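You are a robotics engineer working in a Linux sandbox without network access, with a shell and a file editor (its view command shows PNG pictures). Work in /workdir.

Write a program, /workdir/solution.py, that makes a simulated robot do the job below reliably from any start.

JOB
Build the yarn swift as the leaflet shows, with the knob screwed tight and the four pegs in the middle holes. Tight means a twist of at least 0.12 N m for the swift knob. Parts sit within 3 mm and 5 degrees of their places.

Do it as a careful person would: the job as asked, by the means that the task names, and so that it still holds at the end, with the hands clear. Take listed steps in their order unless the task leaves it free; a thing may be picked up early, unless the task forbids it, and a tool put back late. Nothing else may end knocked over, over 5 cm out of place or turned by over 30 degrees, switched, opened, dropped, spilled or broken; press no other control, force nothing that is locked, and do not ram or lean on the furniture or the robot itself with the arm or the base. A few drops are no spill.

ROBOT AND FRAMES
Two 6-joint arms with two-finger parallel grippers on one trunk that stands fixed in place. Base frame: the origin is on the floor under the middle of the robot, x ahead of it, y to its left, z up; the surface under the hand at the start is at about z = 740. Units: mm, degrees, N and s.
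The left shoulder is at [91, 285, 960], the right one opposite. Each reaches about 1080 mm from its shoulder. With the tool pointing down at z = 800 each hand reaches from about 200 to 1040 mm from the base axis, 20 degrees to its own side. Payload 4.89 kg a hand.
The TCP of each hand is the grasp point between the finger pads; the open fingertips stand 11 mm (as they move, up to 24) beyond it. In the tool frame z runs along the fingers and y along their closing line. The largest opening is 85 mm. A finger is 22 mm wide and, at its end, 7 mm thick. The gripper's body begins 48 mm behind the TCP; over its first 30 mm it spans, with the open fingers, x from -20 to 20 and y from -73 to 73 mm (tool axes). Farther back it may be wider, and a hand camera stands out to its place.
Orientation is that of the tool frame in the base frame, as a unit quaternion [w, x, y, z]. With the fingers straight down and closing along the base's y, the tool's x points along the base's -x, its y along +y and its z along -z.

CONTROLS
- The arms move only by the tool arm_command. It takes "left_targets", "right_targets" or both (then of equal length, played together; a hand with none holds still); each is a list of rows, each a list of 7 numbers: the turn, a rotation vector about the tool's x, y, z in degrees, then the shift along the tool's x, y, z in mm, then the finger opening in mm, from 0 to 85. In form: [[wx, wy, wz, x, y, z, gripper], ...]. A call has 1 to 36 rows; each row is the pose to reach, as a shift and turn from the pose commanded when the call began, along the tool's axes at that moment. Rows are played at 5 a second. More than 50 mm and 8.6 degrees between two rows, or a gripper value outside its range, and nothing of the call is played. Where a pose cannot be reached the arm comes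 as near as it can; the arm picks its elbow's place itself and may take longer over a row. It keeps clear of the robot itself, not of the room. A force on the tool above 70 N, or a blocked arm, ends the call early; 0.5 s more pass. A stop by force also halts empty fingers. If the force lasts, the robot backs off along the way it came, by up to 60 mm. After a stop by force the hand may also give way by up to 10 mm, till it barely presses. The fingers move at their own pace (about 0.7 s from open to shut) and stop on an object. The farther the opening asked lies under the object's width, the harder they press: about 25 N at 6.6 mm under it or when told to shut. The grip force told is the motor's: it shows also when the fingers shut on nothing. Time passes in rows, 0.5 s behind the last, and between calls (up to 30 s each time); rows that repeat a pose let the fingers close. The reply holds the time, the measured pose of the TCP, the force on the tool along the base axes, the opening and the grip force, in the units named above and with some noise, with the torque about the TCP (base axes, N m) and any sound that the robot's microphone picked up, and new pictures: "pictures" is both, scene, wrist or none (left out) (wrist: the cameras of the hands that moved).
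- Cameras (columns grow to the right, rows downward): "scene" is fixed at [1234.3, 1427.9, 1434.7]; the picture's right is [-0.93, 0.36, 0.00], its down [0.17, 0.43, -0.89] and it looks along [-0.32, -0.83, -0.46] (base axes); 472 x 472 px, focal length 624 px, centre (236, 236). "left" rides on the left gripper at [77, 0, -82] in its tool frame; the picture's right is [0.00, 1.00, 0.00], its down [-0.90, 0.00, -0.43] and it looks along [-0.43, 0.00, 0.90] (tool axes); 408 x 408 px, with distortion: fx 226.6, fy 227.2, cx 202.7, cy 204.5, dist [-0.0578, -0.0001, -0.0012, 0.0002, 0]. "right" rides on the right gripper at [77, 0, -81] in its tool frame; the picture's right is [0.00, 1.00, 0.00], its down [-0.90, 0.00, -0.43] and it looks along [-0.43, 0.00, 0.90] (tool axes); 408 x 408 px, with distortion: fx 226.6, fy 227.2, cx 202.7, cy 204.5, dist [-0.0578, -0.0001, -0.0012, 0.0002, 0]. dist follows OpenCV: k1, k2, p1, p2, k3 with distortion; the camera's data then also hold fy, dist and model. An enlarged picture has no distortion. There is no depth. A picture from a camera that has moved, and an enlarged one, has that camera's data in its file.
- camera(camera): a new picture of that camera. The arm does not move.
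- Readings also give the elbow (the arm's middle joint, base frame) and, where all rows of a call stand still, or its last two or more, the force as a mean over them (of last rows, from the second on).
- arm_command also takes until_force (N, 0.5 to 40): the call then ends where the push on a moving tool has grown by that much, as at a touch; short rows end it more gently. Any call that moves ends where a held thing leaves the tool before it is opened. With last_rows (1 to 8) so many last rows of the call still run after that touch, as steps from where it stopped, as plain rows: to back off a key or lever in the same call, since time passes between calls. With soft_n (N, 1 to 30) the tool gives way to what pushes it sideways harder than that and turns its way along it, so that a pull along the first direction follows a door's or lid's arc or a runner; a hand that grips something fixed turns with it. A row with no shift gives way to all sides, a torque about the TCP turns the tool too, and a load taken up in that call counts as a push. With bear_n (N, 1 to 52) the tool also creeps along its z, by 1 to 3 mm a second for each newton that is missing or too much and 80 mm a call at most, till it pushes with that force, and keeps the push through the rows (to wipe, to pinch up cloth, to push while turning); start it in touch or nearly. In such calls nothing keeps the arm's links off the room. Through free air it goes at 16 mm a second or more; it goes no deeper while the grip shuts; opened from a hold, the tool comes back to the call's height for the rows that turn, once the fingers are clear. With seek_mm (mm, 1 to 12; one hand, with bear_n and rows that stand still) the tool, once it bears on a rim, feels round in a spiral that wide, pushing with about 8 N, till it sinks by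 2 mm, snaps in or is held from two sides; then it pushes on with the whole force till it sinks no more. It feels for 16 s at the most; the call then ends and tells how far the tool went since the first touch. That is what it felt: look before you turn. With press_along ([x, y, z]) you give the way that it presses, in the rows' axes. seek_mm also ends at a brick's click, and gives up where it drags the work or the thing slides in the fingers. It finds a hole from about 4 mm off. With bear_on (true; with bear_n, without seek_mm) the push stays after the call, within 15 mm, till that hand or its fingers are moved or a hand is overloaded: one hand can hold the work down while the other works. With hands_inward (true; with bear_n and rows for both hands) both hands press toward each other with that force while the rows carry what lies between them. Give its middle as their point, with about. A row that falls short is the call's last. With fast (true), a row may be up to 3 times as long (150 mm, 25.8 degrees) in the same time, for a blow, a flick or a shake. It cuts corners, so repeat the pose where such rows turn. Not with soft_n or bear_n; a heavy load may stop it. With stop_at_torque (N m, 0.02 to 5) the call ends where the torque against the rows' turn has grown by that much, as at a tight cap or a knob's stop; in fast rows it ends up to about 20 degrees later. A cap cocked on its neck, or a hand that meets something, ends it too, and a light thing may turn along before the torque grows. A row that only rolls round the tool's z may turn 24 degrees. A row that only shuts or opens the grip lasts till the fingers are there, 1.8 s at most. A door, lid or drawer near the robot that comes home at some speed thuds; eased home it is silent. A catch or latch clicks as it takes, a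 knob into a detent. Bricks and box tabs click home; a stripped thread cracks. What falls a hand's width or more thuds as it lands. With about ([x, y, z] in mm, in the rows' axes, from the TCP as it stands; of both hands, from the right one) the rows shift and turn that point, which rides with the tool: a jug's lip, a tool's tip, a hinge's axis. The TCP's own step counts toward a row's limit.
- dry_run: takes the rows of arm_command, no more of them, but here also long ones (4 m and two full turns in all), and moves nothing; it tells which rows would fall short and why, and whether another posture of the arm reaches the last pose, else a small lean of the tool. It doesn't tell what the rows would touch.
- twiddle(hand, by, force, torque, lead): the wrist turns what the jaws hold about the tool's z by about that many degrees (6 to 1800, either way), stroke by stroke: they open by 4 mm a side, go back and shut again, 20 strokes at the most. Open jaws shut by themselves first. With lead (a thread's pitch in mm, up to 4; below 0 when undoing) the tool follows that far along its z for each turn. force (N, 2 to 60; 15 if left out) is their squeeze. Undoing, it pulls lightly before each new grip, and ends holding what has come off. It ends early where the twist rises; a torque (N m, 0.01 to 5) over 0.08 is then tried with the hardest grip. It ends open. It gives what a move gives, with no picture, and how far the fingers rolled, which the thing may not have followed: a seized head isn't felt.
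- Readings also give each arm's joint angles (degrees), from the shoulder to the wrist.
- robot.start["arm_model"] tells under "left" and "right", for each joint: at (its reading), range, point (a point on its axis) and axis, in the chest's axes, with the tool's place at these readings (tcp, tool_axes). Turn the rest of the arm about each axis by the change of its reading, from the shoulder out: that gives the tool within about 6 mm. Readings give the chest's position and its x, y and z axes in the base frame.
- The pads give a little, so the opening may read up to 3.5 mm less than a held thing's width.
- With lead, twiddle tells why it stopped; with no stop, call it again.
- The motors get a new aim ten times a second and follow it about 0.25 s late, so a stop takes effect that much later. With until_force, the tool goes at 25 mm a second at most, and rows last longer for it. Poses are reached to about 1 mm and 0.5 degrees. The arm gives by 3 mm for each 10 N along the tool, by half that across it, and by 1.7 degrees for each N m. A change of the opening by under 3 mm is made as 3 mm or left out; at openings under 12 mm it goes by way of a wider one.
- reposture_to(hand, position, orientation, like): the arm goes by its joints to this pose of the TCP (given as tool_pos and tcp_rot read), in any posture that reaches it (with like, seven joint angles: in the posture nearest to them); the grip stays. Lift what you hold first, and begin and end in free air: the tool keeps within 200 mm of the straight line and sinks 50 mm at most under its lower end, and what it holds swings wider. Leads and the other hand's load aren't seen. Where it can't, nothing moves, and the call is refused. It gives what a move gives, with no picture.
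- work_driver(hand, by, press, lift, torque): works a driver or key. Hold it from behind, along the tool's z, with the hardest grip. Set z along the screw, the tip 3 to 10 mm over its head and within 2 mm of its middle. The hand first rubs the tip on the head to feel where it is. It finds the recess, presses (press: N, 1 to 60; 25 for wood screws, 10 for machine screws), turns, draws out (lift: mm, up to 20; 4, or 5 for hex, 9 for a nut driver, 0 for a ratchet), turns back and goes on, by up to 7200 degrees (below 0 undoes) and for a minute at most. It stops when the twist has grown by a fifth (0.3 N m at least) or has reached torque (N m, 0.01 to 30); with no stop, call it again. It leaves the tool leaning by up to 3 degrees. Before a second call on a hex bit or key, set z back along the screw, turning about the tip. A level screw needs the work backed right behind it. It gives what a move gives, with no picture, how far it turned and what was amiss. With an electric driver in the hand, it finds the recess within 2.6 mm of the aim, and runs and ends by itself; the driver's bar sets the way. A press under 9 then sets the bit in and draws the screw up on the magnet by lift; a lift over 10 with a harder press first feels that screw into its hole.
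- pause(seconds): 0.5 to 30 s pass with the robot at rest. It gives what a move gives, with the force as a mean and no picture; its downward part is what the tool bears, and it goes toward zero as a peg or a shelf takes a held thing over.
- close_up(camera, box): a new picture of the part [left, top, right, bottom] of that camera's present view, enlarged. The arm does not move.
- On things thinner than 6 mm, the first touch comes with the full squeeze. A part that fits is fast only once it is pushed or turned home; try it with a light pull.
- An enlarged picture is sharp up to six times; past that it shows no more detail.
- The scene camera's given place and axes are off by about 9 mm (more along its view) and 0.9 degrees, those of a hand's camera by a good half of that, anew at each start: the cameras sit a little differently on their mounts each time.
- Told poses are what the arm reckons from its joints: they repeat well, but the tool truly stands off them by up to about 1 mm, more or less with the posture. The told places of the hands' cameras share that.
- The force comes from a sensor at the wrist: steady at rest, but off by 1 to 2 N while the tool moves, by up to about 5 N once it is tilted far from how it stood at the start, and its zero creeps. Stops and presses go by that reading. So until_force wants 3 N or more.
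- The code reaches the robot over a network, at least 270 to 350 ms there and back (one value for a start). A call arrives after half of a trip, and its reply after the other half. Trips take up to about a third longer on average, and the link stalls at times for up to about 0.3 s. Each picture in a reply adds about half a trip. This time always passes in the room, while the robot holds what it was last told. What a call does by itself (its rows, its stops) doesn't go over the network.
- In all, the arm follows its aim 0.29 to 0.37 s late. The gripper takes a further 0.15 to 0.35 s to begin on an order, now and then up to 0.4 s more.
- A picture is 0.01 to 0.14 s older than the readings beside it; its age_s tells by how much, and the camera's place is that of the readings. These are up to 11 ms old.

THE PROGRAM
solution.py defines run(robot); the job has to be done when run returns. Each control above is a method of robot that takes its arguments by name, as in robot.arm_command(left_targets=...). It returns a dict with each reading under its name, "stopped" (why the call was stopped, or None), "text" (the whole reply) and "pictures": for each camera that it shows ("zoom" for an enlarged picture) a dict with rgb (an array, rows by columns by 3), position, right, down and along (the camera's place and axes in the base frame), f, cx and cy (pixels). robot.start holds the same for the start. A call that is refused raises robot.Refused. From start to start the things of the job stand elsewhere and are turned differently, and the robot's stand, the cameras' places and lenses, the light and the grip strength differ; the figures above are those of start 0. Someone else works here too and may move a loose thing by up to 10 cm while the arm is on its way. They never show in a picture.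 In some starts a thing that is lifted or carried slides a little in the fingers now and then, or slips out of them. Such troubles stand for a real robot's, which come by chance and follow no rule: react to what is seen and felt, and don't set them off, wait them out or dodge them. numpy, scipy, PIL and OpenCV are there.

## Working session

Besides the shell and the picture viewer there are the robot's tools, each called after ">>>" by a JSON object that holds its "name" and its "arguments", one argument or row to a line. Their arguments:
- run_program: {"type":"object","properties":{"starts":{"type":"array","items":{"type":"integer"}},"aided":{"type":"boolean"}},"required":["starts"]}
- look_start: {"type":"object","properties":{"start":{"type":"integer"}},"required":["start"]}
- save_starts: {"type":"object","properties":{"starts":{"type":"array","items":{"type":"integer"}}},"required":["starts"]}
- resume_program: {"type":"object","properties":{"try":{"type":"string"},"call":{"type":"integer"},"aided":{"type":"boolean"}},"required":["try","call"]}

Start 0 reads:
time: 0.0
left_tool_pos: [605.6, 407.2, 996.5]
left_tcp_rot: [0.0, 0.0, 1.0, 0.0]
left_force: [0.0, 0.0, 0.0]
left_wrist_torque: [0.0, 0.0, 0.0]
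left_finger_gap: 85.2
left_grasp_force: 0.0
left_joint angles: [-12.9, 8.6, 0.0, 102.6, 111.2, 90.0, -12.9]
left_elbow: [123.1, 427.1, 1379.8]
right_tool_pos: [559.3, -25.7, 1007.9]
right_tcp_rot: [-0.001, -0.001, 1.0, -0.001]
right_force: [0.0, 0.0, 0.0]
right_wrist_torque: [0.0, 0.0, 0.0]
right_finger_gap: 85.2
right_grasp_force: 0.0
right_joint angles: [26.1, 20.1, 0.0, 86.1, 106.0, 90.0, 26.1]
right_elbow: [188.1, -349.1, 1359.0]
chest position: [-0.0, 0.1, 959.9]
chest axes: [[1.0, 0.0, 0.0], [0.0, 1.0, 0.0], [0.0, 0.0, 1.0]]
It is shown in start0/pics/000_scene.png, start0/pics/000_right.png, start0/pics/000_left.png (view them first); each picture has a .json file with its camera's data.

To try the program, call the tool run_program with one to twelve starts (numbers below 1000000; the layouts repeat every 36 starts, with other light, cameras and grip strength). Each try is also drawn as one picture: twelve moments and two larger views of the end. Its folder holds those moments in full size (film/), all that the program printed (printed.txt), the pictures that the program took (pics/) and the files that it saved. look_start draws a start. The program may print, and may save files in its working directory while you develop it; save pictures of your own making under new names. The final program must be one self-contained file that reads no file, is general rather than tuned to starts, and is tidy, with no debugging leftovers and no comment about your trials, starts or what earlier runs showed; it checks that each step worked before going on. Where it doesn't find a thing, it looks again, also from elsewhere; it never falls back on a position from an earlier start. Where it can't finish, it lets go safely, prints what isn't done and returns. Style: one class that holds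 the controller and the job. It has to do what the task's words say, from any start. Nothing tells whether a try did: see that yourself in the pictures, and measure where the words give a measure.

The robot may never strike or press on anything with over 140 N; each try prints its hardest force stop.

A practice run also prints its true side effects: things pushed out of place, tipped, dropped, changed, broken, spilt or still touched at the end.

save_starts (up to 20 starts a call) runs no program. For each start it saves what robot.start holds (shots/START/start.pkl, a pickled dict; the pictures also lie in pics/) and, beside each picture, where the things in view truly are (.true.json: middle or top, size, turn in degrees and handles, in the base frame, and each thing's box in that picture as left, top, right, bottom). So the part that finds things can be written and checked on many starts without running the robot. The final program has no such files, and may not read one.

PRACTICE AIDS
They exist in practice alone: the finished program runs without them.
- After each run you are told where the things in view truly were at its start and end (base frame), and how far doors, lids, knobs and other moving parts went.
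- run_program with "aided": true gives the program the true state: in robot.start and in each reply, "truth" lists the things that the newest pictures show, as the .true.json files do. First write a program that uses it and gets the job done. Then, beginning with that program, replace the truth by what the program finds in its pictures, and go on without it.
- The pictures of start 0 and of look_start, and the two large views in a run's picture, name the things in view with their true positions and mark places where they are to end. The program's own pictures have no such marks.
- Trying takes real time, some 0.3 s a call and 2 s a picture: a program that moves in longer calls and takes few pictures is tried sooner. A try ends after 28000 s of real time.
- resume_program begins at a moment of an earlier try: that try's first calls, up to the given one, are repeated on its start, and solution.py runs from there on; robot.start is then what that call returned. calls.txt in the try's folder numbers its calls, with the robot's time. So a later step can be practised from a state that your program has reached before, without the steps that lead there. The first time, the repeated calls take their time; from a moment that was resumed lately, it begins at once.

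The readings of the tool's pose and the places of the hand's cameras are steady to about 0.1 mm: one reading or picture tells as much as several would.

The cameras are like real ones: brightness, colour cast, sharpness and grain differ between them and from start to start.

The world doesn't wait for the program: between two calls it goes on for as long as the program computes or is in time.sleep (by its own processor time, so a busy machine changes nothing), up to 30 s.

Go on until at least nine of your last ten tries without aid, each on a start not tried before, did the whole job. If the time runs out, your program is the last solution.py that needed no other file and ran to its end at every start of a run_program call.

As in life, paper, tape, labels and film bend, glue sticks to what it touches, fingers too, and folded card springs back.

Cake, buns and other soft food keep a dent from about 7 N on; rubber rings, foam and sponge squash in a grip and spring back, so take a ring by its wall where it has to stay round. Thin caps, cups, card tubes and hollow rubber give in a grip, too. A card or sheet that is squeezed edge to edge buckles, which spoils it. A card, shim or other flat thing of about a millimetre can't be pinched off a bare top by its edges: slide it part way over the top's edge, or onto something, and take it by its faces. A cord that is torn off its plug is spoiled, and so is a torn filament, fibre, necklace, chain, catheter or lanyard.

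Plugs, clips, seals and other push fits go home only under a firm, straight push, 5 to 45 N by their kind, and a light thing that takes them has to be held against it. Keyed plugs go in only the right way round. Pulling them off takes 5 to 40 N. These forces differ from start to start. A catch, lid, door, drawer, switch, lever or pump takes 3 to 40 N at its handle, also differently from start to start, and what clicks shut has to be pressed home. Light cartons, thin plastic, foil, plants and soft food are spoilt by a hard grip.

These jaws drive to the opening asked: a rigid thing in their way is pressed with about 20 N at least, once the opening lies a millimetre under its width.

```bash
cd /workdir; ls -laR . | head -50; cat start0/pics/*.json; nproc; free -g; python3 -c "import numpy, scipy, cv2, PIL; print(numpy.__version__, scipy.__version__, cv2.__version__, PIL.__version__)"
```

```text
.:
total 16
drwxr-xr-x  4 agent agent 4096 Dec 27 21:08 .
drwxr-xr-x 22 root  root  4096 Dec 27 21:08 ..
drwxr-xr-x  2 agent agent 4096 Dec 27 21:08 pics
drwxr-xr-x  3 agent agent 4096 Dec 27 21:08 start0

./pics:
total 8
drwxr-xr-x 2 agent agent 4096 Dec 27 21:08 .
drwxr-xr-x 4 agent agent 4096 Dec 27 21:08 ..

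./start0:
total 12
drwxr-xr-x 3 agent agent 4096 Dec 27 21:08 .
drwxr-xr-x 4 agent agent 4096 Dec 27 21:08 ..
drwxr-xr-x 2 agent agent 4096 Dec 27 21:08 pics

./start0/pics:
total 968
drwxr-xr-x 2 agent agent   4096 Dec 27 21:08 .
drwxr-xr-x 3 agent agent   4096 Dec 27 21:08 ..
-rw-r--r-- 1 agent agent    274 Jan  1  1970 000_left.json
-rw-r--r-- 1 agent agent 280862 Jan  1  1970 000_left.png
-rw-r--r-- 1 agent agent    275 Jan  1  1970 000_right.json
-rw-r--r-- 1 agent agent 263215 Jan  1  1970 000_right.png
-rw-r--r-- 1 agent agent    195 Jan  1  1970 000_scene.json
-rw-r--r-- 1 agent agent 420779 Jan  1  1970 000_scene.png
{"position": [528.8, 407.3, 1077.5], "right": [0.0005, 1.0, 0.0002], "down": [0.9028, -0.0006, 0.4299], "along": [0.4299, -0.0001, -0.9028], "f": 226.6, "cx": 202.7, "cy": 204.5, "fy": 227.2, "dist": [-0.0578, -0.0001, -0.0012, 0.0002, 0], "model": "radial", "age_s": 0.097}{"position": [482.5, -25.9, 1089.5], "right": [-0.0002, 1.0, -0.0008], "down": [0.9039, 0.0006, 0.4278], "along": [0.4278, -0.0006, -0.9038], "f": 226.6, "cx": 202.7, "cy": 204.5, "fy": 227.2, "dist": [-0.0578, -0.0001, -0.0012, 0.0002, 0], "model": "radial", "age_s": 0.079}{"position": [1234.3, 1427.9, 1434.7], "right": [-0.9311, 0.3647, 0.0], "down": [0.1668, 0.4259, -0.8892], "along": [-0.3243, -0.828, -0.4574], "f": 624.3, "cx": 236.0, "cy": 236.0, "age_s": 0.1}2
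               total        used        free      shared  buff/cache   available
Mem:               3           0           3           0           0           3
Swap:              0           0           0
2.3.5 1.16.1 4.12.0 12.3.0
```

View /workdir/start0/pics/000_scene.png

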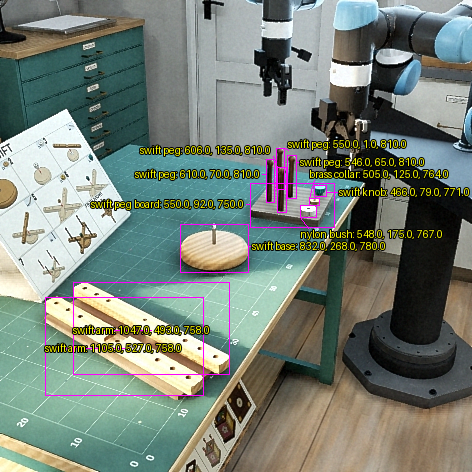

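View /workdir/start0/pics/000_right.png

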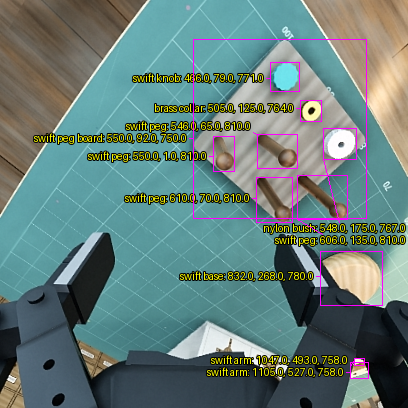

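View /workdir/start0/pics/000_left.png

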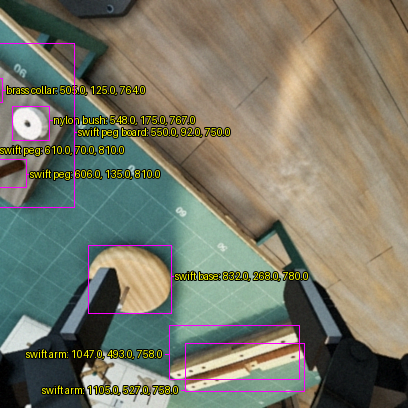

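>>> {"name": "save_starts", "arguments": {
  "starts": [0,1,2,3,4,5,6,7,8,9,10,11,12,13,14,15,16,17,18,19]
}}

```text
shots/0: start.pkl, pics/000_scene.true.json, pics/000_right.true.json, pics/000_left.true.json
shots/1: start.pkl, pics/000_scene.true.json, pics/000_right.true.json, pics/000_left.true.json
shots/2: start.pkl, pics/000_scene.true.json, pics/000_right.true.json, pics/000_left.true.json
shots/3: start.pkl, pics/000_scene.true.json, pics/000_right.true.json, pics/000_left.true.json
shots/4: start.pkl, pics/000_scene.true.json, pics/000_right.true.json, pics/000_left.true.json
shots/5: start.pkl, pics/000_scene.true.json, pics/000_right.true.json, pics/000_left.true.json
shots/6: start.pkl, pics/000_scene.true.json, pics/000_right.true.json, pics/000_left.true.json
shots/7: start.pkl, pics/000_scene.true.json, pics/000_right.true.json, pics/000_left.true.json
shots/8: start.pkl, pics/000_scene.true.json, pics/000_right.true.json, pics/000_left.true.json
shots/9: start.pkl, pics/000_scene.true.json, pics/000_right.true.json, pics/000_left.true.json
shots/10: start.pkl, pics/000_scene.true.json, pics/000_right.true.json, pics/000_left.true.json
shots/11: start.pkl, pics/000_scene.true.json, pics/000_right.true.json, pics/000_left.true.json
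shots/12: start.pkl, pics/000_scene.true.json, pics/000_right.true.json, pics/000_left.true.json
shots/13: start.pkl, pics/000_scene.true.json, pics/000_right.true.json, pics/000_left.true.json
shots/14: start.pkl, pics/000_scene.true.json, pics/000_right.true.json, pics/000_left.true.json
shots/15: start.pkl, pics/000_scene.true.json, pics/000_right.true.json, pics/000_left.true.json
shots/16: start.pkl, pics/000_scene.true.json, pics/000_right.true.json, pics/000_left.true.json
shots/17: start.pkl, pics/000_scene.true.json, pics/000_right.true.json, pics/000_left.true.json
shots/18: start.pkl, pics/000_scene.true.json, pics/000_right.true.json, pics/000_left.true.json
shots/19: start.pkl, pics/000_scene.true.json, pics/000_right.true.json, pics/000_left.true.json
```

```bash
cd /workdir; cat > solution.py <<'EOF'
import numpy as np, pickle
def run(robot):
    print({k:v for k,v in robot.start.items() if k not in ('pictures',)})
    for box in ([0,130,160,290],[0,130,80,210],[60,130,140,210],[0,190,80,270],[60,190,140,270],[10,230,90,310],[40,270,240,410],[240,140,340,240],[170,210,260,290]):
        r=robot.close_up(camera='scene',box=box)
        print(r['text'])
        print({k:(v.shape if k=='rgb' else v) for k,v in r['pictures']['zoom'].items()})
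EOF
```

```text
(no output)
```

>>> {"name": "run_program", "arguments": {
  "starts": [0],
  "aided": true
}}

```text
start 0: the program ran to its end; ended at 4 s after 9 calls; force stops 0; side effects: none; picture: runs/002_start0/film.png
truly, at the start (base frame, mm): swift base middle [832.0, 268.0, 780.0], turned -156.0 degrees; nylon bush middle [548.0, 175.0, 767.0], turned -131.0 degrees; swift arm middle [1105.0, 527.0, 758.0], turned -60.0 degrees; swift arm middle [1047.0, 493.0, 758.0], turned -60.0 degrees; brass collar middle [505.0, 125.0, 764.0], turned -131.0 degrees; swift peg middle [606.0, 135.0, 810.0], turned -131.0 degrees; swift peg middle [610.0, 70.0, 810.0], turned -131.0 degrees; swift peg middle [546.0, 65.0, 810.0], turned -131.0 degrees; swift peg middle [550.0, 1.0, 810.0], turned -131.0 degrees; swift knob middle [466.0, 79.0, 771.0], turned -131.0 degrees; swift peg board middle [550.0, 92.0, 750.0], turned -131.0 degrees
truly, at the end (base frame, mm): swift base middle [832.0, 268.0, 780.0], turned -156.0 degrees; nylon bush middle [548.0, 175.0, 767.0], turned -131.0 degrees; swift arm middle [1105.0, 527.0, 758.0], turned -60.0 degrees; swift arm middle [1047.0, 493.0, 758.0], turned -60.0 degrees; brass collar middle [505.0, 125.0, 764.0], turned -131.0 degrees; swift peg middle [606.0, 135.0, 810.0], turned -131.0 degrees; swift peg middle [610.0, 70.0, 810.0], turned -131.0 degrees; swift peg middle [546.0, 65.0, 810.0], turned -131.0 degrees; swift peg middle [550.0, 1.0, 810.0], turned -131.0 degrees; swift knob middle [466.0, 79.0, 771.0], turned -131.0 degrees; swift peg board middle [550.0, 92.0, 750.0], turned -131.0 degrees
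: 1841.6, 'cx': 696.2, 'cy': 312.7, 'age_s': 0.076, 'rgb': (472, 472, 3)}
5.90 times; it has an f, cx and cy of its own
{'position': array([1234.3, 1427.9, 1434.7]), 'right': array([-0.9311,  0.3647,  0.    ]), 'down': array([ 0.1668,  0.4259, -0.8892]), 'along': array([-0.3243, -0.828 , -0.4574]), 'f': 3683.1, 'cx': 1392.4, 'cy': 625.4, 'age_s': 0.068, 'rgb': (472, 472, 3)}
5.90 times; it has an f, cx and cy of its own
{'position': array([1234.3, 1427.9, 1434.7]), 'right': array([-0.9311,  0.3647,  0.    ]), 'down': array([ 0.1668,  0.4259, -0.8892]), 'along': array([-0.3243, -0.828 , -0.4574]), 'f': 3683.1, 'cx': 1038.4, 'cy': 625.4, 'age_s': 0.101, 'rgb': (472, 472, 3)}
5.90 times; it has an f, cx and cy of its own
{'position': array([1234.3, 1427.9, 1434.7]), 'right': array([-0.9311,  0.3647,  0.    ]), 'down': array([ 0.1668,  0.4259, -0.8892]), 'along': array([-0.3243, -0.828 , -0.4574]), 'f': 3683.1, 'cx': 1392.4, 'cy': 271.4, 'age_s': 0.09, 'rgb': (472, 472, 3)}
5.90 times; it has an f, cx and cy of its own
{'position': array([1234.3, 1427.9, 1434.7]), 'right': array([-0.9311,  0.3647,  0.    ]), 'down': array([ 0.1668,  0.4259, -0.8892]), 'along': array([-0.3243, -0.828 , -0.4574]), 'f': 3683.1, 'cx': 1038.4, 'cy': 271.4, 'age_s': 0.092, 'rgb': (472, 472, 3)}
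5.90 times; it has an f, cx and cy of its own
{'position': array([1234.3, 1427.9, 1434.7]), 'right': array([-0.9311,  0.3647,  0.    ]), 'down': array([ 0.1668,  0.4259, -0.8892]), 'along': array([-0.3243, -0.828 , -0.4574]), 'f': 3683.1, 'cx': 1333.4, 'cy': 35.4, 'age_s': 0.075, 'rgb': (472, 472, 3)}
2.36 times; it has an f, cx and cy of its own
{'position': array([1234.3, 1427.9, 1434.7]), 'right': array([-0.9311,  0.3647,  0.    ]), 'down': array([ 0.1668,  0.4259, -0.8892]), 'along': array([-0.3243, -0.828 , -0.4574]), 'f': 1473.3, 'cx': 462.6, 'cy': -9.4, 'age_s': 0.077, 'rgb': (472, 472, 3)}
4.72 times; it has an f, cx and cy of its own
{'position': array([1234.3, 1427.9, 1434.7]), 'right': array([-0.9311,  0.3647,  0.    ]), 'down': array([ 0.1668,  0.4259, -0.8892]), 'along': array([-0.3243, -0.828 , -0.4574]), 'f': 2946.5, 'cx': -18.9, 'cy': 453.1, 'age_s': 0.083, 'rgb': (472, 472, 3)}
5.24 times; it has an f, cx and cy of its own
{'position': array([1234.3, 1427.9, 1434.7]), 'right': array([-0.9311,  0.3647,  0.    ]), 'down': array([ 0.1668,  0.4259, -0.8892]), 'along': array([-0.3243, -0.828 , -0.4574]), 'f': 3273.9, 'cx': 346.1, 'cy': 162.6, 'age_s': 0.076, 'rgb': (472, 472, 3)}
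```

```bash
cd /workdir; ls runs runs/*/ runs/*/pics; head -c 6000 runs/002_start0/printed.txt; cat shots/0/pics/000_scene.true.json
```

```text
runs:
002_start0

runs/002_start0/:
calls.txt
film
film.png
pics
printed.txt
solution.py

runs/002_start0/pics:
000_left.json
000_left.png
000_right.json
000_right.png
000_scene.json
000_scene.png
001_zoom.json
001_zoom.png
002_zoom.json
002_zoom.png
003_zoom.json
003_zoom.png
004_zoom.json
004_zoom.png
005_zoom.json
005_zoom.png
006_zoom.json
006_zoom.png
007_zoom.json
007_zoom.png
008_zoom.json
008_zoom.png
009_zoom.json
009_zoom.png
{'stopped': None, 'text': 'time: 0.0\nleft_tool_pos: [605.6, 407.2, 996.5]\nleft_tcp_rot: [0.0, 0.0, 1.0, 0.0]\nleft_force: [0.0, 0.0, 0.0]\nleft_wrist_torque: [0.0, 0.0, 0.0]\nleft_finger_gap: 85.2\nleft_grasp_force: 0.0\nleft_joint angles: [-12.9, 8.6, 0.0, 102.6, 111.2, 90.0, -12.9]\nleft_elbow: [123.1, 427.1, 1379.8]\nright_tool_pos: [559.3, -25.7, 1007.9]\nright_tcp_rot: [-0.001, -0.001, 1.0, -0.001]\nright_force: [0.0, 0.0, 0.0]\nright_wrist_torque: [0.0, 0.0, 0.0]\nright_finger_gap: 85.2\nright_grasp_force: 0.0\nright_joint angles: [26.1, 20.1, 0.0, 86.1, 106.0, 90.0, 26.1]\nright_elbow: [188.1, -349.1, 1359.0]\nchest position: [-0.0, 0.1, 959.9]\nchest axes: [[1.0, 0.0, 0.0], [0.0, 1.0, 0.0], [0.0, 0.0, 1.0]]', 'time': 0.0, 'left_tool_pos': [605.6, 407.2, 996.5], 'left_tcp_rot': [0.0, 0.0, 1.0, 0.0], 'left_force': [0.0, 0.0, 0.0], 'left_wrist_torque': [0.0, 0.0, 0.0], 'left_finger_gap': 85.2, 'left_grasp_force': 0.0, 'left_joint angles': [-12.9, 8.6, 0.0, 102.6, 111.2, 90.0, -12.9], 'left_elbow': [123.1, 427.1, 1379.8], 'right_tool_pos': [559.3, -25.7, 1007.9], 'right_tcp_rot': [-0.001, -0.001, 1.0, -0.001], 'right_force': [0.0, 0.0, 0.0], 'right_wrist_torque': [0.0, 0.0, 0.0], 'right_finger_gap':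 85.2, 'right_grasp_force': 0.0, 'right_joint angles': [26.1, 20.1, 0.0, 86.1, 106.0, 90.0, 26.1], 'right_elbow': [188.1, -349.1, 1359.0], 'chest position': [-0.0, 0.1, 959.9], 'chest axes': [[1.0, 0.0, 0.0], [0.0, 1.0, 0.0], [0.0, 0.0, 1.0]], 'truth': [{'name': 'swift base', 'centre': [832.0, 268.0, 780.0], 'size': [152.0, 152.0, 81.0], 'yaw': -156.0, 'tilt': 0, 'foot_top_z': [740.0, 821.0]}, {'name': 'nylon bush', 'centre': [548.0, 175.0, 767.0], 'size': [40.0, 40.0, 14.0], 'yaw': -131.0, 'tilt': 0, 'foot_top_z': [760.0, 774.0]}, {'name': 'swift arm', 'centre': [1105.0, 527.0, 758.0], 'size': [380.0, 32.0, 18.0], 'yaw': -60.0, 'tilt': 0, 'foot_top_z': [749.0, 767.0]}, {'name': 'swift arm', 'centre': [1047.0, 493.0, 758.0], 'size': [380.0, 32.0, 18.0], 'yaw': -60.0, 'tilt': 180, 'foot_top_z': [749.0, 767.0]}, {'name': 'brass collar', 'centre': [505.0, 125.0, 764.0], 'size': [26.0, 26.0, 9.0], 'yaw': -131.0, 'tilt': 0, 'foot_top_z': [760.0, 769.0]}, {'name': 'swift peg', 'centre': [606.0, 135.0, 810.0], 'size': [19.0, 19.0, 131.0], 'yaw': -131.0, 'tilt': 0, 'foot_top_z': [744.0, 875.0]}, {'name': 'swift peg', 'centre': [610.0, 70.0, 810.0], 'size': [19.0, 19.0, 131.0], 'yaw': -131.0, 'tilt': 0, 'foot_top_z': [744.0, 875.0]}, {'name': 'swift peg', 'centre': [546.0, 65.0, 810.0], 'size': [19.0, 19.0, 131.0], 'yaw': -131.0, 'tilt': 0, 'foot_top_z': [744.0, 875.0]}, {'name': 'swift peg', 'centre': [550.0, 1.0, 810.0], 'size': [19.0, 19.0, 131.0], 'yaw': -131.0, 'tilt': 0, 'foot_top_z': [744.0, 875.0]}, {'name': 'swift knob', 'centre': [466.0, 79.0, 771.0], 'size': [32.0, 32.0, 22.0], 'yaw': -131.0, 'tilt': 0, 'foot_top_z': [760.0, 782.0]}, {'name': 'swift peg board', 'centre': [550.0, 92.0, 750.0], 'size': [190.0, 180.0, 20.0], 'yaw': -131.0, 'tilt': 0, 'foot_top_z': [740.0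, 760.0]}], 'arm_model': {'left': {'at': [-12.87, 8.57, 0.0, 102.61, 111.2, 89.99, -12.86], 'range': [[-170.0, 170.0], [-95.0, 112.0], [0.0, 0.0], [2.0, 164.0], [-66.0, 273.0], [-170.0, 170.0], [-175.0, 175.0]], 'point': [[60.0, 420.0, 0.0], [90.7, 285.5, 0.0], [90.7, 285.5, 0.0], [123.3, 427.3, 420.3], [479.6, 508.7, 278.7], [507.9, 384.9, 278.7], [605.5, 407.1, 178.7]], 'axis': [[0.0, 0.0, -1.0], [-0.2227, 0.9749, 0.0], [0.0, 0.0, 0.0], [-0.2227, 0.9749, 0.0], [0.2227, -0.9749, 0.0], [0.9749, 0.2227, 0.0003], [-0.0004, 0.0001, 1.0]], 'slides': [False, False, False, False, False, False, False], 'tcp': [605.5, 407.1, 36.6], 'tool_axes': [[-1.0, -0.0002, -0.0004], [-0.0002, 1.0, -0.0001], [0.0004, -0.0001, -1.0]]}, 'right': {'at': [26.13, 20.08, 0.0, 86.06, 105.99, 90.03, 26.08], 'range': [[-170.0, 170.0], [-95.0, 112.0], [0.0, 0.0], [2.0, 164.0], [-66.0, 273.0], [-170.0, 170.0], [-175.0, 175.0]], 'point': [[60.0, -420.0, 0.0], [-0.8, -296.1, 0.0], [-0.8, -296.1, 0.0], [187.9, -349.5, 399.2], [526.0, -183.6, 290.2], [470.1, -69.6, 290.2], [559.6, -25.7, 189.9]], 'axis': [[0.0, 0.0, 1.0], [-0.4404, 0.8978, 0.0], [0.0, 0.0, 0.0], [-0.4404, 0.8978, 0.0], [0.4404, -0.8978, 0.0], [-0.8978, -0.4404, 0.0026], [-0.0022, -0.0015, -1.0]], 'slides': [False, False, False, False, False, False, False], 'tcp': [559.3, -25.9, 47.9], 'tool_axes': [[-1.0, -0.0009, 0.0022], [-0.0009, 1.0, -0.0015], [-0.0022, -0.0015, -1.0]]}}}
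2.95 times; it has an f, cx and cy of its own
{'position': array([1234.3, 1427.9, 1434.7]), 'right': array([-0.9311,  0.3647,  0.    ]), 'down': array([ 0.1668,  0.4259, -0.8892]), 'along': array([-0.3243, -0.828 , -0.4574]), 'f': 1841.6, 'cx': 696.2, 'cy': 312.7, 'age_s': 0.076, 'rgb': (472, 472, 3)}
5.90 times; it has an f, cx and cy of its own
{'position': array([1234.3, 1427.9, 1434.7]), 'right': array([-0.9311,  0.3647,  0.    ]), 'down': array([ 0.1668,  0.4259, -0.8892]), 'along': array([-0.3243, -0.828 , -0.4574]), 'f': 3683.1, 'cx': 1392.4, 'cy': 625.4, 'age_s': 0.068, 'rgb': (472, 472, 3)}
5.90 times; it has an f, cx and cy of its own
{'position': array([1234.3, 1427.9, 1434.7]), 'right': array([-0.9311,  0.3647,  0.    ]), 'down': array([ 0.1668,  0.4259, -0.8892]), 'along': array([-0.3243, -0.828 , -0.4574]), 'f': 3683.1, 'cx': 1038.4, 'cy': 625.4, 'age_s': 0.101, 'rgb': (472, 472, 3)}
5.90 times; it has an f, cx and cy of its own
{'position': array([1234.3, 1427.9, 1434.7]), 'right': array([-0.9311,  0.3647,  0.    ]), 'down': array([ 0.1668,  0.4259, -0.8892]), 'along': array([-0.3243, -0.828 , -0.4574]), 'f': 3683.1, 'cx': 1392.4, 'cy': 271.4, 'age_s': 0.09, 'rgb': (472, 472, 3)}
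5.90 times; it has an f, cx and cy of its own
{'position': array([1234.3, 1427.9, 1434.7]), 'right': array([-0.9311,  0.3647,  0.    ]), 'down': array([ 0.1668,  0.4259, -0.8892]), 'along': array([-0.3243, -0.828 , -0.4574]), 'f': 3683.1, 'cx': 1038.4, 'cy': 271.4, 'age_s': 0.092, 'rgb': (472, 472, 3)}
5.90 times; it has an f, cx{"time_s": 0.0, "things": [{"name": "swift base", "centre": [832.0, 268.0, 780.0], "size": [152.0, 152.0, 81.0], "yaw": -156.0, "tilt": 0, "foot_top_z": [740.0, 821.0], "box": [180, 224, 248, 272]}, {"name": "nylon bush", "centre": [548.0, 175.0, 767.0], "size": [40.0, 40.0, 14.0], "yaw": -131.0, "tilt": 0, "foot_top_z": [760.0, 774.0], "box": [300, 205, 316, 217]}, {"name": "swift arm", "centre": [1105.0, 527.0, 758.0], "size": [380.0, 32.0, 18.0], "yaw": -60.0, "tilt": 0, "foot_top_z": [749.0, 767.0], "box": [45, 297, 203, 395]}, {"name": "swift arm", "centre": [1047.0, 493.0, 758.0], "size": [380.0, 32.0, 18.0], "yaw": -60.0, "tilt": 180, "foot_top_z": [749.0, 767.0], "box": [73, 282, 229, 374]}, {"name": "brass collar", "centre": [505.0, 125.0, 764.0], "size": [26.0, 26.0, 9.0], "yaw": -131.0, "tilt": 0, "foot_top_z": [760.0, 769.0], "box": [309, 198, 319, 205]}, {"name": "swift peg", "centre": [606.0, 135.0, 810.0], "size": [19.0, 19.0, 131.0], "yaw": -131.0, "tilt": 0, "foot_top_z": [744.0, 875.0], "box": [277, 167, 286, 212]}, {"name": "swift peg", "centre": [610.0, 70.0, 810.0], "size": [19.0, 19.0, 131.0], "yaw": -131.0, "tilt": 0, "foot_top_z": [744.0, 875.0], "box": [266, 159, 274, 202]}, {"name": "swift peg", "centre": [546.0, 65.0, 810.0], "size": [19.0, 19.0, 131.0], "yaw": -131.0, "tilt": 0, "foot_top_z": [744.0, 875.0], "box": [287, 155, 296, 198]}, {"name": "swift peg", "centre": [550.0, 1.0, 810.0], "size": [19.0, 19.0, 131.0],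 "yaw": -131.0, "tilt": 0, "foot_top_z": [744.0, 875.0], "box": [276, 148, 284, 189]}, {"name": "swift knob", "centre": [466.0, 79.0, 771.0], "size": [32.0, 32.0, 22.0], "yaw": -131.0, "tilt": 0, "foot_top_z": [760.0, 782.0], "box": [314, 185, 326, 196]}, {"name": "swift peg board", "centre": [550.0, 92.0, 750.0], "size": [190.0, 180.0, 20.0], "yaw": -131.0, "tilt": 0, "foot_top_z": [740.0, 760.0], "box": [250, 183, 334, 227]}]}
```

```bash
cd /workdir; mkdir -p tmp; cat > mont.py <<'EOF'
import sys
from PIL import Image, ImageDraw
def mont(files,out,cols=3,size=None,label=True):
    ims=[Image.open(f).convert('RGB') if isinstance(f,str) else Image.fromarray(f) for f in files]
    if size: ims=[i.resize((size,int(size*i.height/i.width)),Image.LANCZOS) for i in ims]
    w=max(i.width for i in ims);h=max(i.height for i in ims)
    rows=(len(ims)+cols-1)//cols
    M=Image.new('RGB',(w*cols,h*rows))
    for k,i in enumerate(ims):
        if label and isinstance(files[k],str):
            d=ImageDraw.Draw(i); t='/'.join(files[k].split('/')[-3:]); d.rectangle([0,0,6*len(t)+4,12],fill=(0,0,0)); d.text((2,0),t,fill=(255,255,0))
        M.paste(i,((k%cols)*w,(k//cols)*h))
    M.save(out)
if __name__=='__main__':
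    mont(sys.argv[4:],sys.argv[1],int(sys.argv[2]),int(sys.argv[3]) or None)
EOF
python3 mont.py tmp/a.png 3 0 runs/002_start0/pics/00[1-9]_zoom.png
```

```text
(no output)
```

View /workdir/tmp/a.png

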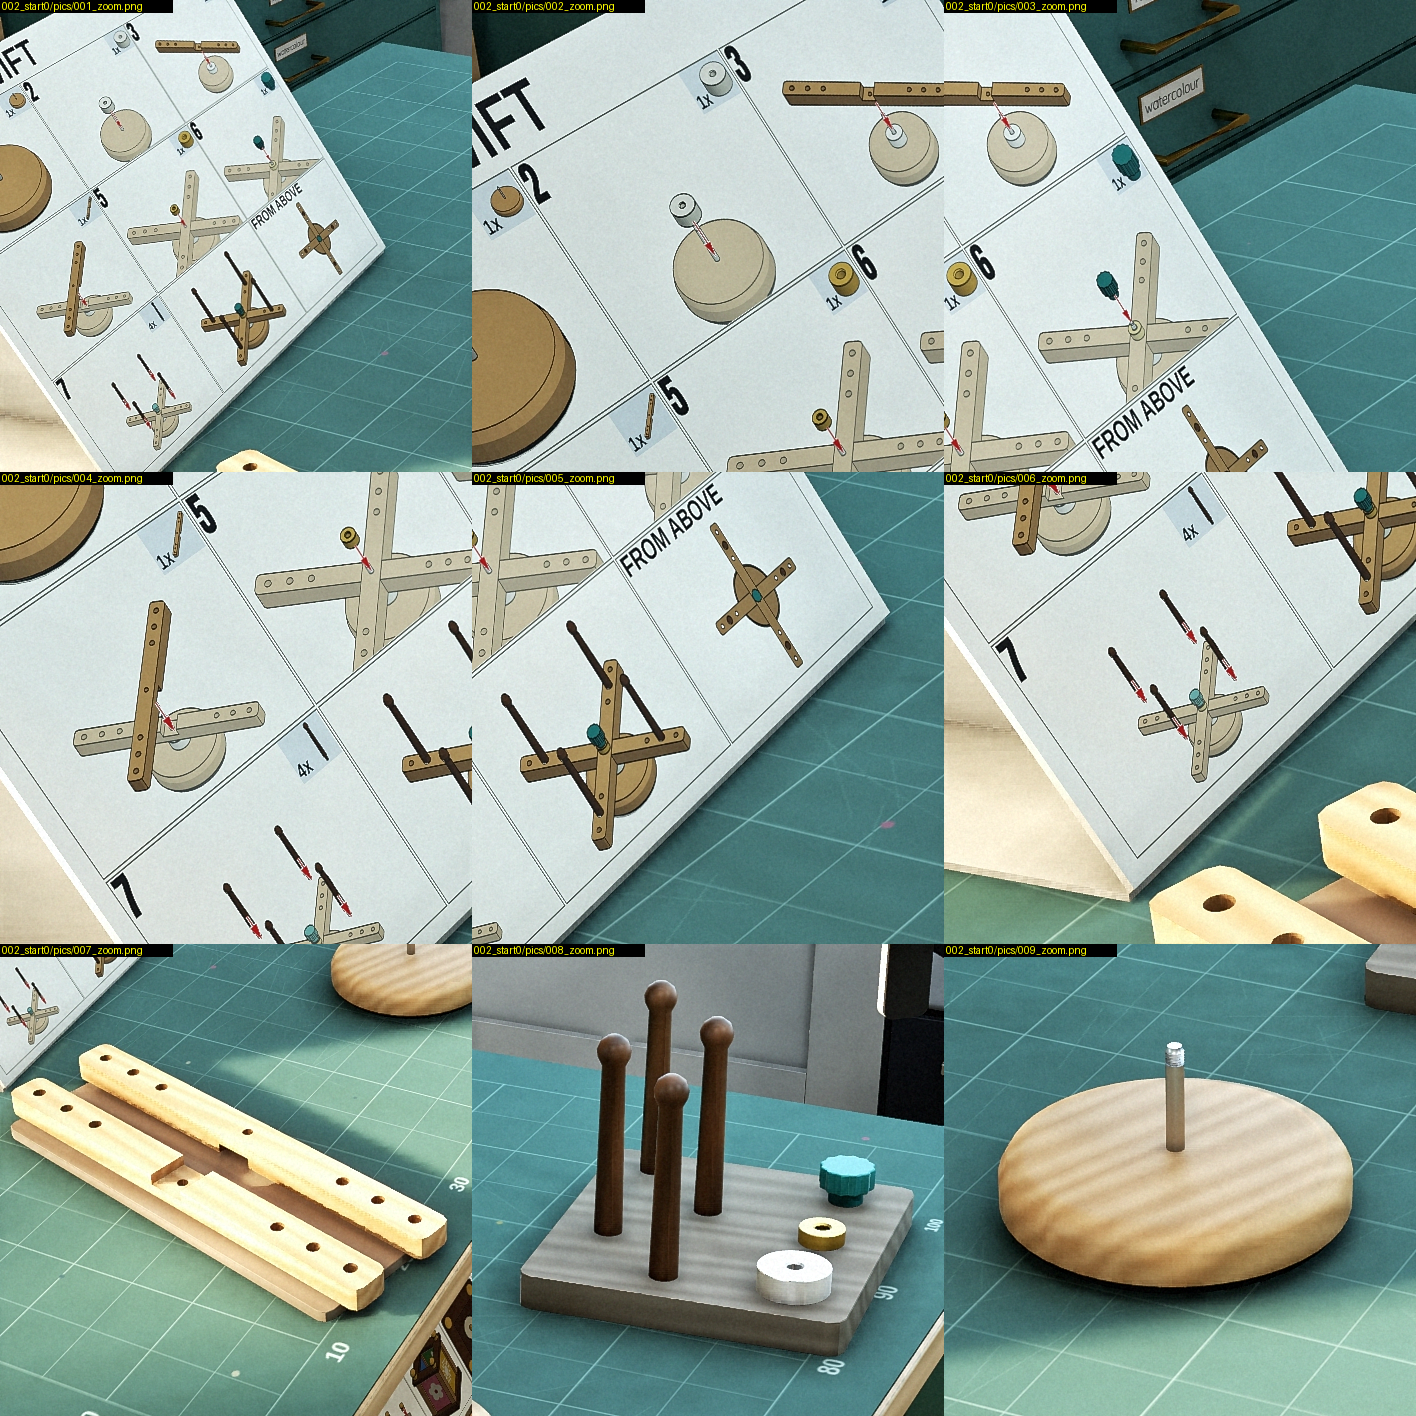

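```bash
cd /workdir; python3 mont.py tmp/a.png 4 400 $(for i in 0 1 2 3 4 5 6 7 8 9 10 11; do echo shots/$i/pics/000_scene.png; done); python3 mont.py tmp/b.png 4 400 $(for i in 12 13 14 15 16 17 18 19; do echo shots/$i/pics/000_scene.png; done)
python3 - <<'EOF'
import json,pickle,numpy as np
for s in range(20):
    st=pickle.load(open(f'shots/{s}/start.pkl','rb'))
    th={}
    for c in ('scene','left','right'):
        for t in json.load(open(f'shots/{s}/pics/000_{c}.true.json'))['things']:
            th[(t['name'],tuple(t['centre']))]=t
    print(s,'L',st['left_tool_pos'],'R',st['right_tool_pos'],'chest',st['chest position'],'cam',st['pictures']['scene']['position'], st['pictures']['scene']['f'], st['pictures']['left']['f'])
    for n in ('swift base','swift arm','swift peg board','nylon bush','brass collar','swift knob'):
        print('   ',n,[(t['centre'],t['yaw'],t['tilt'],t['size']) for k,t in th.items() if k[0]==n])
    print('    other',set(k[0] for k in th)-set(('swift base','swift arm','swift peg board','nylon bush','brass collar','swift knob','swift peg')), sum(k[0]=='swift peg' for k in th))
EOF
```

```text
0 L [605.6, 407.2, 996.5] R [559.3, -25.7, 1007.9] chest [-0.0, 0.1, 959.9] cam [1234.3 1427.9 1434.7] 624.3 226.6
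    swift base [([832.0, 268.0, 780.0], -156.0, 0, [152.0, 152.0, 81.0])]
    swift arm [([1105.0, 527.0, 758.0], -60.0, 0, [380.0, 32.0, 18.0]), ([1047.0, 493.0, 758.0], -60.0, 180, [380.0, 32.0, 18.0])]
    swift peg board [([550.0, 92.0, 750.0], -131.0, 0, [190.0, 180.0, 20.0])]
    nylon bush [([548.0, 175.0, 767.0], -131.0, 0, [40.0, 40.0, 14.0])]
    brass collar [([505.0, 125.0, 764.0], -131.0, 0, [26.0, 26.0, 9.0])]
    swift knob [([466.0, 79.0, 771.0], -131.0, 0, [32.0, 32.0, 22.0])]
    other set() 4
1 L [532.5, 370.9, 1081.3] R [557.9, -53.6, 1061.0] chest [-0.0, -0.1, 959.9] cam [1151.1 1484.9 1156.3] 583.2 226.6
    swift base [([869.0, 260.0, 780.0], -145.0, 0, [152.0, 152.0, 81.0])]
    swift arm [([1114.0, 479.0, 758.0], -49.0, 0, [380.0, 32.0, 18.0]), ([1062.0, 435.0, 758.0], -49.0, 180, [380.0, 32.0, 18.0])]
    swift peg board [([566.0, 82.0, 750.0], -131.0, 0, [190.0, 180.0, 20.0])]
    nylon bush [([565.0, 165.0, 767.0], -131.0, 0, [40.0, 40.0, 14.0])]
    brass collar [([522.0, 115.0, 764.0], -131.0, 0, [26.0, 26.0, 9.0])]
    swift knob [([482.0, 70.0, 771.0], -131.0, 0, [32.0, 32.0, 22.0])]
    other set() 4
2 L [608.9, 465.3, 1085.7] R [559.8, 13.4, 1020.6] chest [-0.2, -0.1, 960.0] cam [1108.6 1525.7 1207.4] 629.1 226.6
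    swift base [([868.0, 371.0, 780.0], -169.0, 0, [152.0, 152.0, 81.0])]
    swift arm [([1060.0, 554.0, 758.0], -61.0, 0, [380.0, 32.0, 18.0]), ([1001.0, 522.0, 758.0], -61.0, 180, [380.0, 32.0, 18.0])]
    swift peg board [([570.0, 135.0, 750.0], -137.0, 0, [190.0, 180.0, 20.0])]
    nylon bush [([577.0, 217.0, 767.0], -137.0, 0, [40.0, 40.0, 14.0])]
    brass collar [([529.0, 172.0, 764.0], -137.0, 0, [26.0, 26.0, 9.0])]
    swift knob [([486.0, 131.0, 771.0], -137.0, 0, [32.0, 32.0, 22.0])]
    other set() 4
3 L [481.6, 423.2, 1072.7] R [581.6, -136.5, 1027.7] chest [0.0, 0.1, 960.0] cam [ 484.9 1095.4 1163.2] 366.7 226.6
    swift base [([840.0, 234.0, 780.0], -113.0, 0, [152.0, 152.0, 81.0])]
    swift arm [([1113.0, 487.0, 758.0], -53.0, 0, [380.0, 32.0, 18.0]), ([1059.0, 446.0, 758.0], -53.0, 180, [380.0, 32.0, 18.0])]
    swift peg board [([599.0, 90.0, 750.0], -148.0, 0, [190.0, 180.0, 20.0])]
    nylon bush [([623.0, 170.0, 767.0], -148.0, 0, [40.0, 40.0, 14.0])]
    brass collar [([567.0, 135.0, 764.0], -148.0, 0, [26.0, 26.0, 9.0])]
    swift knob [([516.0, 103.0, 771.0], -148.0, 0, [32.0, 32.0, 22.0])]
    other set() 4
4 L [546.1, 411.5, 1012.5] R [553.1, -94.7, 1054.1] chest [0.1, -0.0, 960.1] cam [1285.7 1021.2 1229.9] 458.6 226.6
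    swift base [([833.0, 256.0, 780.0], -124.0, 0, [152.0, 152.0, 81.0])]
    swift arm [([1109.0, 540.0, 758.0], -36.0, 0, [380.0, 32.0, 18.0]), ([1069.0, 485.0, 758.0], -36.0, 180, [380.0, 32.0, 18.0])]
    swift peg board [([562.0, 118.0, 750.0], -145.0, 0, [190.0, 180.0, 20.0])]
    nylon bush [([581.0, 199.0, 767.0], -145.0, 0, [40.0, 40.0, 14.0])]
    brass collar [([527.0, 161.0, 764.0], -145.0, 0, [26.0, 26.0, 9.0])]
    swift knob [([478.0, 126.0, 771.0], -145.0, 0, [32.0, 32.0, 22.0])]
    other set() 4
5 L [480.0, 419.3, 1046.6] R [560.3, 1.7, 1088.3] chest [-0.0, -0.0, 960.2] cam [ 838.8 1167.1 1280.3] 408.2 226.6
    swift base [([909.0, 347.0, 780.0], -142.0, 0, [152.0, 152.0, 81.0])]
    swift arm [([1095.0, 545.0, 758.0], -43.0, 0, [380.0, 32.0, 18.0]), ([1049.0, 495.0, 758.0], -43.0, 180, [380.0, 32.0, 18.0])]
    swift peg board [([605.0, 141.0, 750.0], -137.0, 0, [190.0, 180.0, 20.0])]
    nylon bush [([613.0, 223.0, 767.0], -137.0, 0, [40.0, 40.0, 14.0])]
    brass collar [([565.0, 178.0, 764.0], -137.0, 0, [26.0, 26.0, 9.0])]
    swift knob [([521.0, 137.0, 771.0], -137.0, 0, [32.0, 32.0, 22.0])]
    other set() 4
6 L [659.0, 425.3, 1056.6] R [661.1, -75.5, 994.1] chest [0.1, -0.1, 960.0] cam [1301.9 1370.9 1235.7] 640.7 226.6
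    swift base [([899.0, 272.0, 780.0], -104.0, 0, [152.0, 152.0, 81.0])]
    swift arm [([1074.0, 489.0, 758.0], -54.0, 0, [380.0, 32.0, 18.0]), ([1019.0, 449.0, 758.0], -54.0, 180, [380.0, 32.0, 18.0])]
    swift peg board [([558.0, 72.0, 750.0], -131.0, 0, [190.0, 180.0, 20.0])]
    nylon bush [([557.0, 155.0, 767.0], -131.0, 0, [40.0, 40.0, 14.0])]
    brass collar [([514.0, 106.0, 764.0], -131.0, 0, [26.0, 26.0, 9.0])]
    swift knob [([474.0, 61.0, 771.0], -131.0, 0, [32.0, 32.0, 22.0])]
    other {'yarn swift leaflet'} 4
7 L [600.4, 526.8, 989.2] R [550.7, -102.8, 1093.9] chest [0.2, 0.0, 960.1] cam [1155.7 1455.8 1124.2] 648.4 226.6
    swift base [([830.0, 288.0, 780.0], -133.0, 0, [152.0, 152.0, 81.0])]
    swift arm [([1059.0, 493.0, 758.0], -54.0, 0, [380.0, 32.0, 18.0]), ([1004.0, 453.0, 758.0], -54.0, 180, [380.0, 32.0, 18.0])]
    swift peg board [([604.0, 100.0, 750.0], -168.0, 0, [190.0, 180.0, 20.0])]
    nylon bush [([653.0, 166.0, 767.0], -168.0, 0, [40.0, 40.0, 14.0])]
    brass collar [([589.0, 153.0, 764.0], -168.0, 0, [26.0, 26.0, 9.0])]
    swift knob [([530.0, 140.0, 771.0], -168.0, 0, [32.0, 32.0, 22.0])]
    other set() 4
8 L [490.9, 413.9, 1015.5] R [558.2, -53.6, 1014.0] chest [-0.0, 0.1, 960.0] cam [ 973.6 1239.6 1200.6] 426.8 226.6
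    swift base [([821.0, 339.0, 780.0], -116.0, 0, [152.0, 152.0, 81.0])]
    swift arm [([1055.0, 600.0, 758.0], -57.0, 0, [380.0, 32.0, 18.0]), ([998.0, 564.0, 758.0], -57.0, 180, [380.0, 32.0, 18.0])]
    swift peg board [([519.0, 200.0, 750.0], -146.0, 0, [190.0, 180.0, 20.0])]
    nylon bush [([539.0, 280.0, 767.0], -146.0, 0, [40.0, 40.0, 14.0])]
    brass collar [([485.0, 243.0, 764.0], -146.0, 0, [26.0, 26.0, 9.0])]
    swift knob [([435.0, 210.0, 771.0], -146.0, 0, [32.0, 32.0, 22.0])]
    other set() 4
9 L [398.5, 531.7, 1018.0] R [559.1, 18.0, 1043.8] chest [-0.1, 0.1, 960.1] cam [ -51.9   75.6 1216.7] 481.6 226.6
    swift base [([814.0, 444.0, 780.0], -143.0, 0, [152.0, 152.0, 81.0])]
    swift arm [([1019.0, 611.0, 758.0], -59.0, 0, [380.0, 32.0, 18.0]), ([961.0, 575.0, 758.0], -59.0, 180, [380.0, 32.0, 18.0])]
    swift peg board [([502.0, 208.0, 750.0], -139.0, 0, [190.0, 180.0, 20.0])]
    nylon bush [([513.0, 290.0, 767.0], -139.0, 0, [40.0, 40.0, 14.0])]
    brass collar [([463.0, 248.0, 764.0], -139.0, 0, [26.0, 26.0, 9.0])]
    swift knob [([418.0, 209.0, 771.0], -139.0, 0, [32.0, 32.0, 22.0])]
    other set() 4
10 L [483.1, 430.2, 1005.9] R [598.8, -84.0, 1066.5] chest [-0.0, -0.1, 960.0] cam [ 735.9 1225.2 1213. ] 397.3 226.6
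    swift base [([809.0, 308.0, 780.0], -120.0, 0, [152.0, 152.0, 81.0])]
    swift arm [([1062.0, 546.0, 758.0], -64.0, 0, [380.0, 32.0, 18.0]), ([1001.0, 516.0, 758.0], -64.0, 180, [380.0, 32.0, 18.0])]
    swift peg board [([519.0, 128.0, 750.0], -155.0, 0, [190.0, 180.0, 20.0])]
    nylon bush [([552.0, 204.0, 767.0], -155.0, 0, [40.0, 40.0, 14.0])]
    brass collar [([492.0, 176.0, 764.0], -155.0, 0, [26.0, 26.0, 9.0])]
    swift knob [([438.0, 150.0, 771.0], -155.0, 0, [32.0, 32.0, 22.0])]
    other set() 4
11 L [584.0, 538.8, 1056.7] R [558.9, -39.1, 1047.4] chest [-0.0, 0.2, 960.0] cam [  15.7 -121.4 1100.7] 501.5 226.6
    swift base [([867.0, 250.0, 780.0], -139.0, 0, [152.0, 152.0, 81.0])]
    swift arm [([1114.0, 498.0, 758.0], -51.0, 0, [380.0, 32.0, 18.0]), ([1061.0, 455.0, 758.0], -51.0, 180, [380.0, 32.0, 18.0])]
    swift peg board [([573.0, 85.0, 750.0], -142.0, 0, [190.0, 180.0, 20.0])]
    nylon bush [([588.0, 166.0, 767.0], -142.0, 0, [40.0, 40.0, 14.0])]
    brass collar [([536.0, 126.0, 764.0], -142.0, 0, [26.0, 26.0, 9.0])]
    swift knob [([488.0, 89.0, 771.0], -142.0, 0, [32.0, 32.0, 22.0])]
    other set() 4
12 L [494.6, 550.0, 1069.4] R [559.5, 41.8, 1054.0] chest [-0.0, -0.1, 960.1] cam [ 715.  1681.  1146.6] 526.2 226.6
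    swift base [([821.0, 422.0, 780.0], -115.0, 0, [152.0, 152.0, 81.0])]
    swift arm [([1014.0, 625.0, 758.0], -45.0, 0, [380.0, 32.0, 18.0]), ([966.0, 577.0, 758.0], -45.0, 180, [380.0, 32.0, 18.0])]
    swift peg board [([471.0, 233.0, 750.0], -121.0, 0, [190.0, 180.0, 20.0])]
    nylon bush [([456.0, 314.0, 767.0], -121.0, 0, [40.0, 40.0, 14.0])]
    brass collar [([422.0, 257.0, 764.0], -121.0, 0, [26.0, 26.0, 9.0])]
    swift knob [([391.0, 206.0, 771.0], -121.0, 0, [32.0, 32.0, 22.0])]
    other set() 4
13 L [633.1, 497.4, 1055.7] R [558.3, -35.6, 1007.6] chest [-0.0, 0.2, 959.8] cam [ 696.9 1526.4 1280.2] 559.9 226.6
    swift base [([817.0, 294.0, 780.0], -142.0, 0, [152.0, 152.0, 81.0])]
    swift arm [([1041.0, 549.0, 758.0], -51.0, 0, [380.0, 32.0, 18.0]), ([988.0, 506.0, 758.0], -51.0, 180, [380.0, 32.0, 18.0])]
    swift peg board [([533.0, 140.0, 750.0], -155.0, 0, [190.0, 180.0, 20.0])]
    nylon bush [([566.0, 216.0, 767.0], -155.0, 0, [40.0, 40.0, 14.0])]
    brass collar [([506.0, 188.0, 764.0], -155.0, 0, [26.0, 26.0, 9.0])]
    swift knob [([452.0, 162.0, 771.0], -155.0, 0, [32.0, 32.0, 22.0])]
    other set() 4
14 L [638.0, 477.4, 1031.5] R [551.9, -98.6, 1012.7] chest [-0.1, -0.1, 959.9] cam [-323.  -227.5 1314.7] 648.4 226.6
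    swift base [([824.0, 282.0, 780.0], -159.0, 0, [152.0, 152.0, 81.0])]
    swift arm [([1076.0, 493.0, 758.0], -39.0, 0, [380.0, 32.0, 18.0]), ([1033.0, 440.0, 758.0], -39.0, 180, [380.0, 32.0, 18.0])]
    swift peg board [([560.0, 98.0, 750.0], -154.0, 0, [190.0, 180.0, 20.0])]
    nylon bush [([592.0, 174.0, 767.0], -154.0, 0, [40.0, 40.0, 14.0])]
    brass collar [([532.0, 145.0, 764.0], -154.0, 0, [26.0, 26.0, 9.0])]
    swift knob [([478.0, 119.0, 771.0], -154.0, 0, [32.0, 32.0, 22.0])]
    other set() 4
15 L [585.6, 438.6, 1095.0] R [559.2, -34.2, 1011.8] chest [0.1, -0.1, 960.1] cam [ 913.  1177.9 1259.4] 412.1 226.6
    swift base [([877.0, 302.0, 780.0], -134.0, 0, [152.0, 152.0, 81.0])]
    swift arm [([1104.0, 528.0, 758.0], -49.0, 0, [380.0, 32.0, 18.0]), ([1052.0, 483.0, 758.0], -49.0, 180, [380.0, 32.0, 18.0])]
    swift peg board [([569.0, 121.0, 750.0], -146.0, 0, [190.0, 180.0, 20.0])]
    nylon bush [([589.0, 201.0, 767.0], -146.0, 0, [40.0, 40.0, 14.0])]
    brass collar [([535.0, 164.0, 764.0], -146.0, 0, [26.0, 26.0, 9.0])]
    swift knob [([485.0, 131.0, 771.0], -146.0, 0, [32.0, 32.0, 22.0])]
    other set() 4
16 L [494.0, 329.2, 1089.8] R [554.3, -83.6, 1038.1] chest [-0.0, 0.1, 959.9] cam [1355.7 1369.2 1264.4] 648.4 226.6
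    swift base [([864.0, 282.0, 780.0], -115.0, 0, [152.0, 152.0, 81.0])]
    swift arm [([1099.0, 526.0, 758.0], -52.0, 0, [380.0, 32.0, 18.0]), ([1046.0, 484.0, 758.0], -52.0, 180, [380.0, 32.0, 18.0])]
    swift peg board [([578.0, 91.0, 750.0], -150.0, 0, [190.0, 180.0, 20.0])]
    nylon bush [([604.0, 169.0, 767.0], -150.0, 0, [40.0, 40.0, 14.0])]
    brass collar [([547.0, 136.0, 764.0], -150.0, 0, [26.0, 26.0, 9.0])]
    swift knob [([495.0, 106.0, 771.0], -150.0, 0, [32.0, 32.0, 22.0])]
    other set() 4
17 L [490.9, 528.3, 994.4] R [470.3, 61.3, 1018.8] chest [0.0, -0.0, 960.0] cam [ 787.2 1297.4 1143.4] 401.0 226.6
    swift base [([835.0, 410.0, 780.0], -104.0, 0, [152.0, 152.0, 81.0])]
    swift arm [([1009.0, 655.0, 758.0], -49.0, 0, [380.0, 32.0, 18.0]), ([957.0, 610.0, 758.0], -49.0, 180, [380.0, 32.0, 18.0])]
    swift peg board [([491.0, 226.0, 750.0], -133.0, 0, [190.0, 180.0, 20.0])]
    nylon bush [([493.0, 309.0, 767.0], -133.0, 0, [40.0, 40.0, 14.0])]
    brass collar [([448.0, 260.0, 764.0], -133.0, 0, [26.0, 26.0, 9.0])]
    swift knob [([407.0, 216.0, 771.0], -133.0, 0, [32.0, 32.0, 22.0])]
    other set() 4
18 L [647.3, 403.0, 1045.7] R [598.2, -49.5, 1025.6] chest [-0.1, 0.1, 960.2] cam [  59.6  -78.3 1250.9] 530.3 226.6
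    swift base [([847.0, 239.0, 780.0], -122.0, 0, [152.0, 152.0, 81.0])]
    swift arm [([1089.0, 501.0, 758.0], -37.0, 0, [380.0, 32.0, 18.0]), ([1049.0, 447.0, 758.0], -37.0, 180, [380.0, 32.0, 18.0])]
    swift peg board [([605.0, 74.0, 750.0], -167.0, 0, [190.0, 180.0, 20.0])]
    nylon bush [([653.0, 141.0, 767.0], -167.0, 0, [40.0, 40.0, 14.0])]
    brass collar [([589.0, 126.0, 764.0], -167.0, 0, [26.0, 26.0, 9.0])]
    swift knob [([530.0, 113.0, 771.0], -167.0, 0, [32.0, 32.0, 22.0])]
    other set() 4
19 L [541.0, 395.7, 1064.4] R [580.1, -141.1, 1059.9] chest [0.0, 0.2, 959.9] cam [1150.8 1024.  1271. ] 485.3 226.6
    swift base [([884.0, 261.0, 780.0], -105.0, 0, [152.0, 152.0, 81.0])]
    swift arm [([1067.0, 505.0, 758.0], -53.0, 0, [380.0, 32.0, 18.0]), ([1013.0, 464.0, 758.0], -53.0, 180, [380.0, 32.0, 18.0])]
    swift peg board [([590.0, 60.0, 750.0], -137.0, 0, [190.0, 180.0, 20.0])]
    nylon bush [([597.0, 142.0, 767.0], -137.0, 0, [40.0, 40.0, 14.0])]
    brass collar [([549.0, 97.0, 764.0], -137.0, 0, [26.0, 26.0, 9.0])]
    swift knob [([506.0, 56.0, 771.0], -137.0, 0, [32.0, 32.0, 22.0])]
    other set() 4
```

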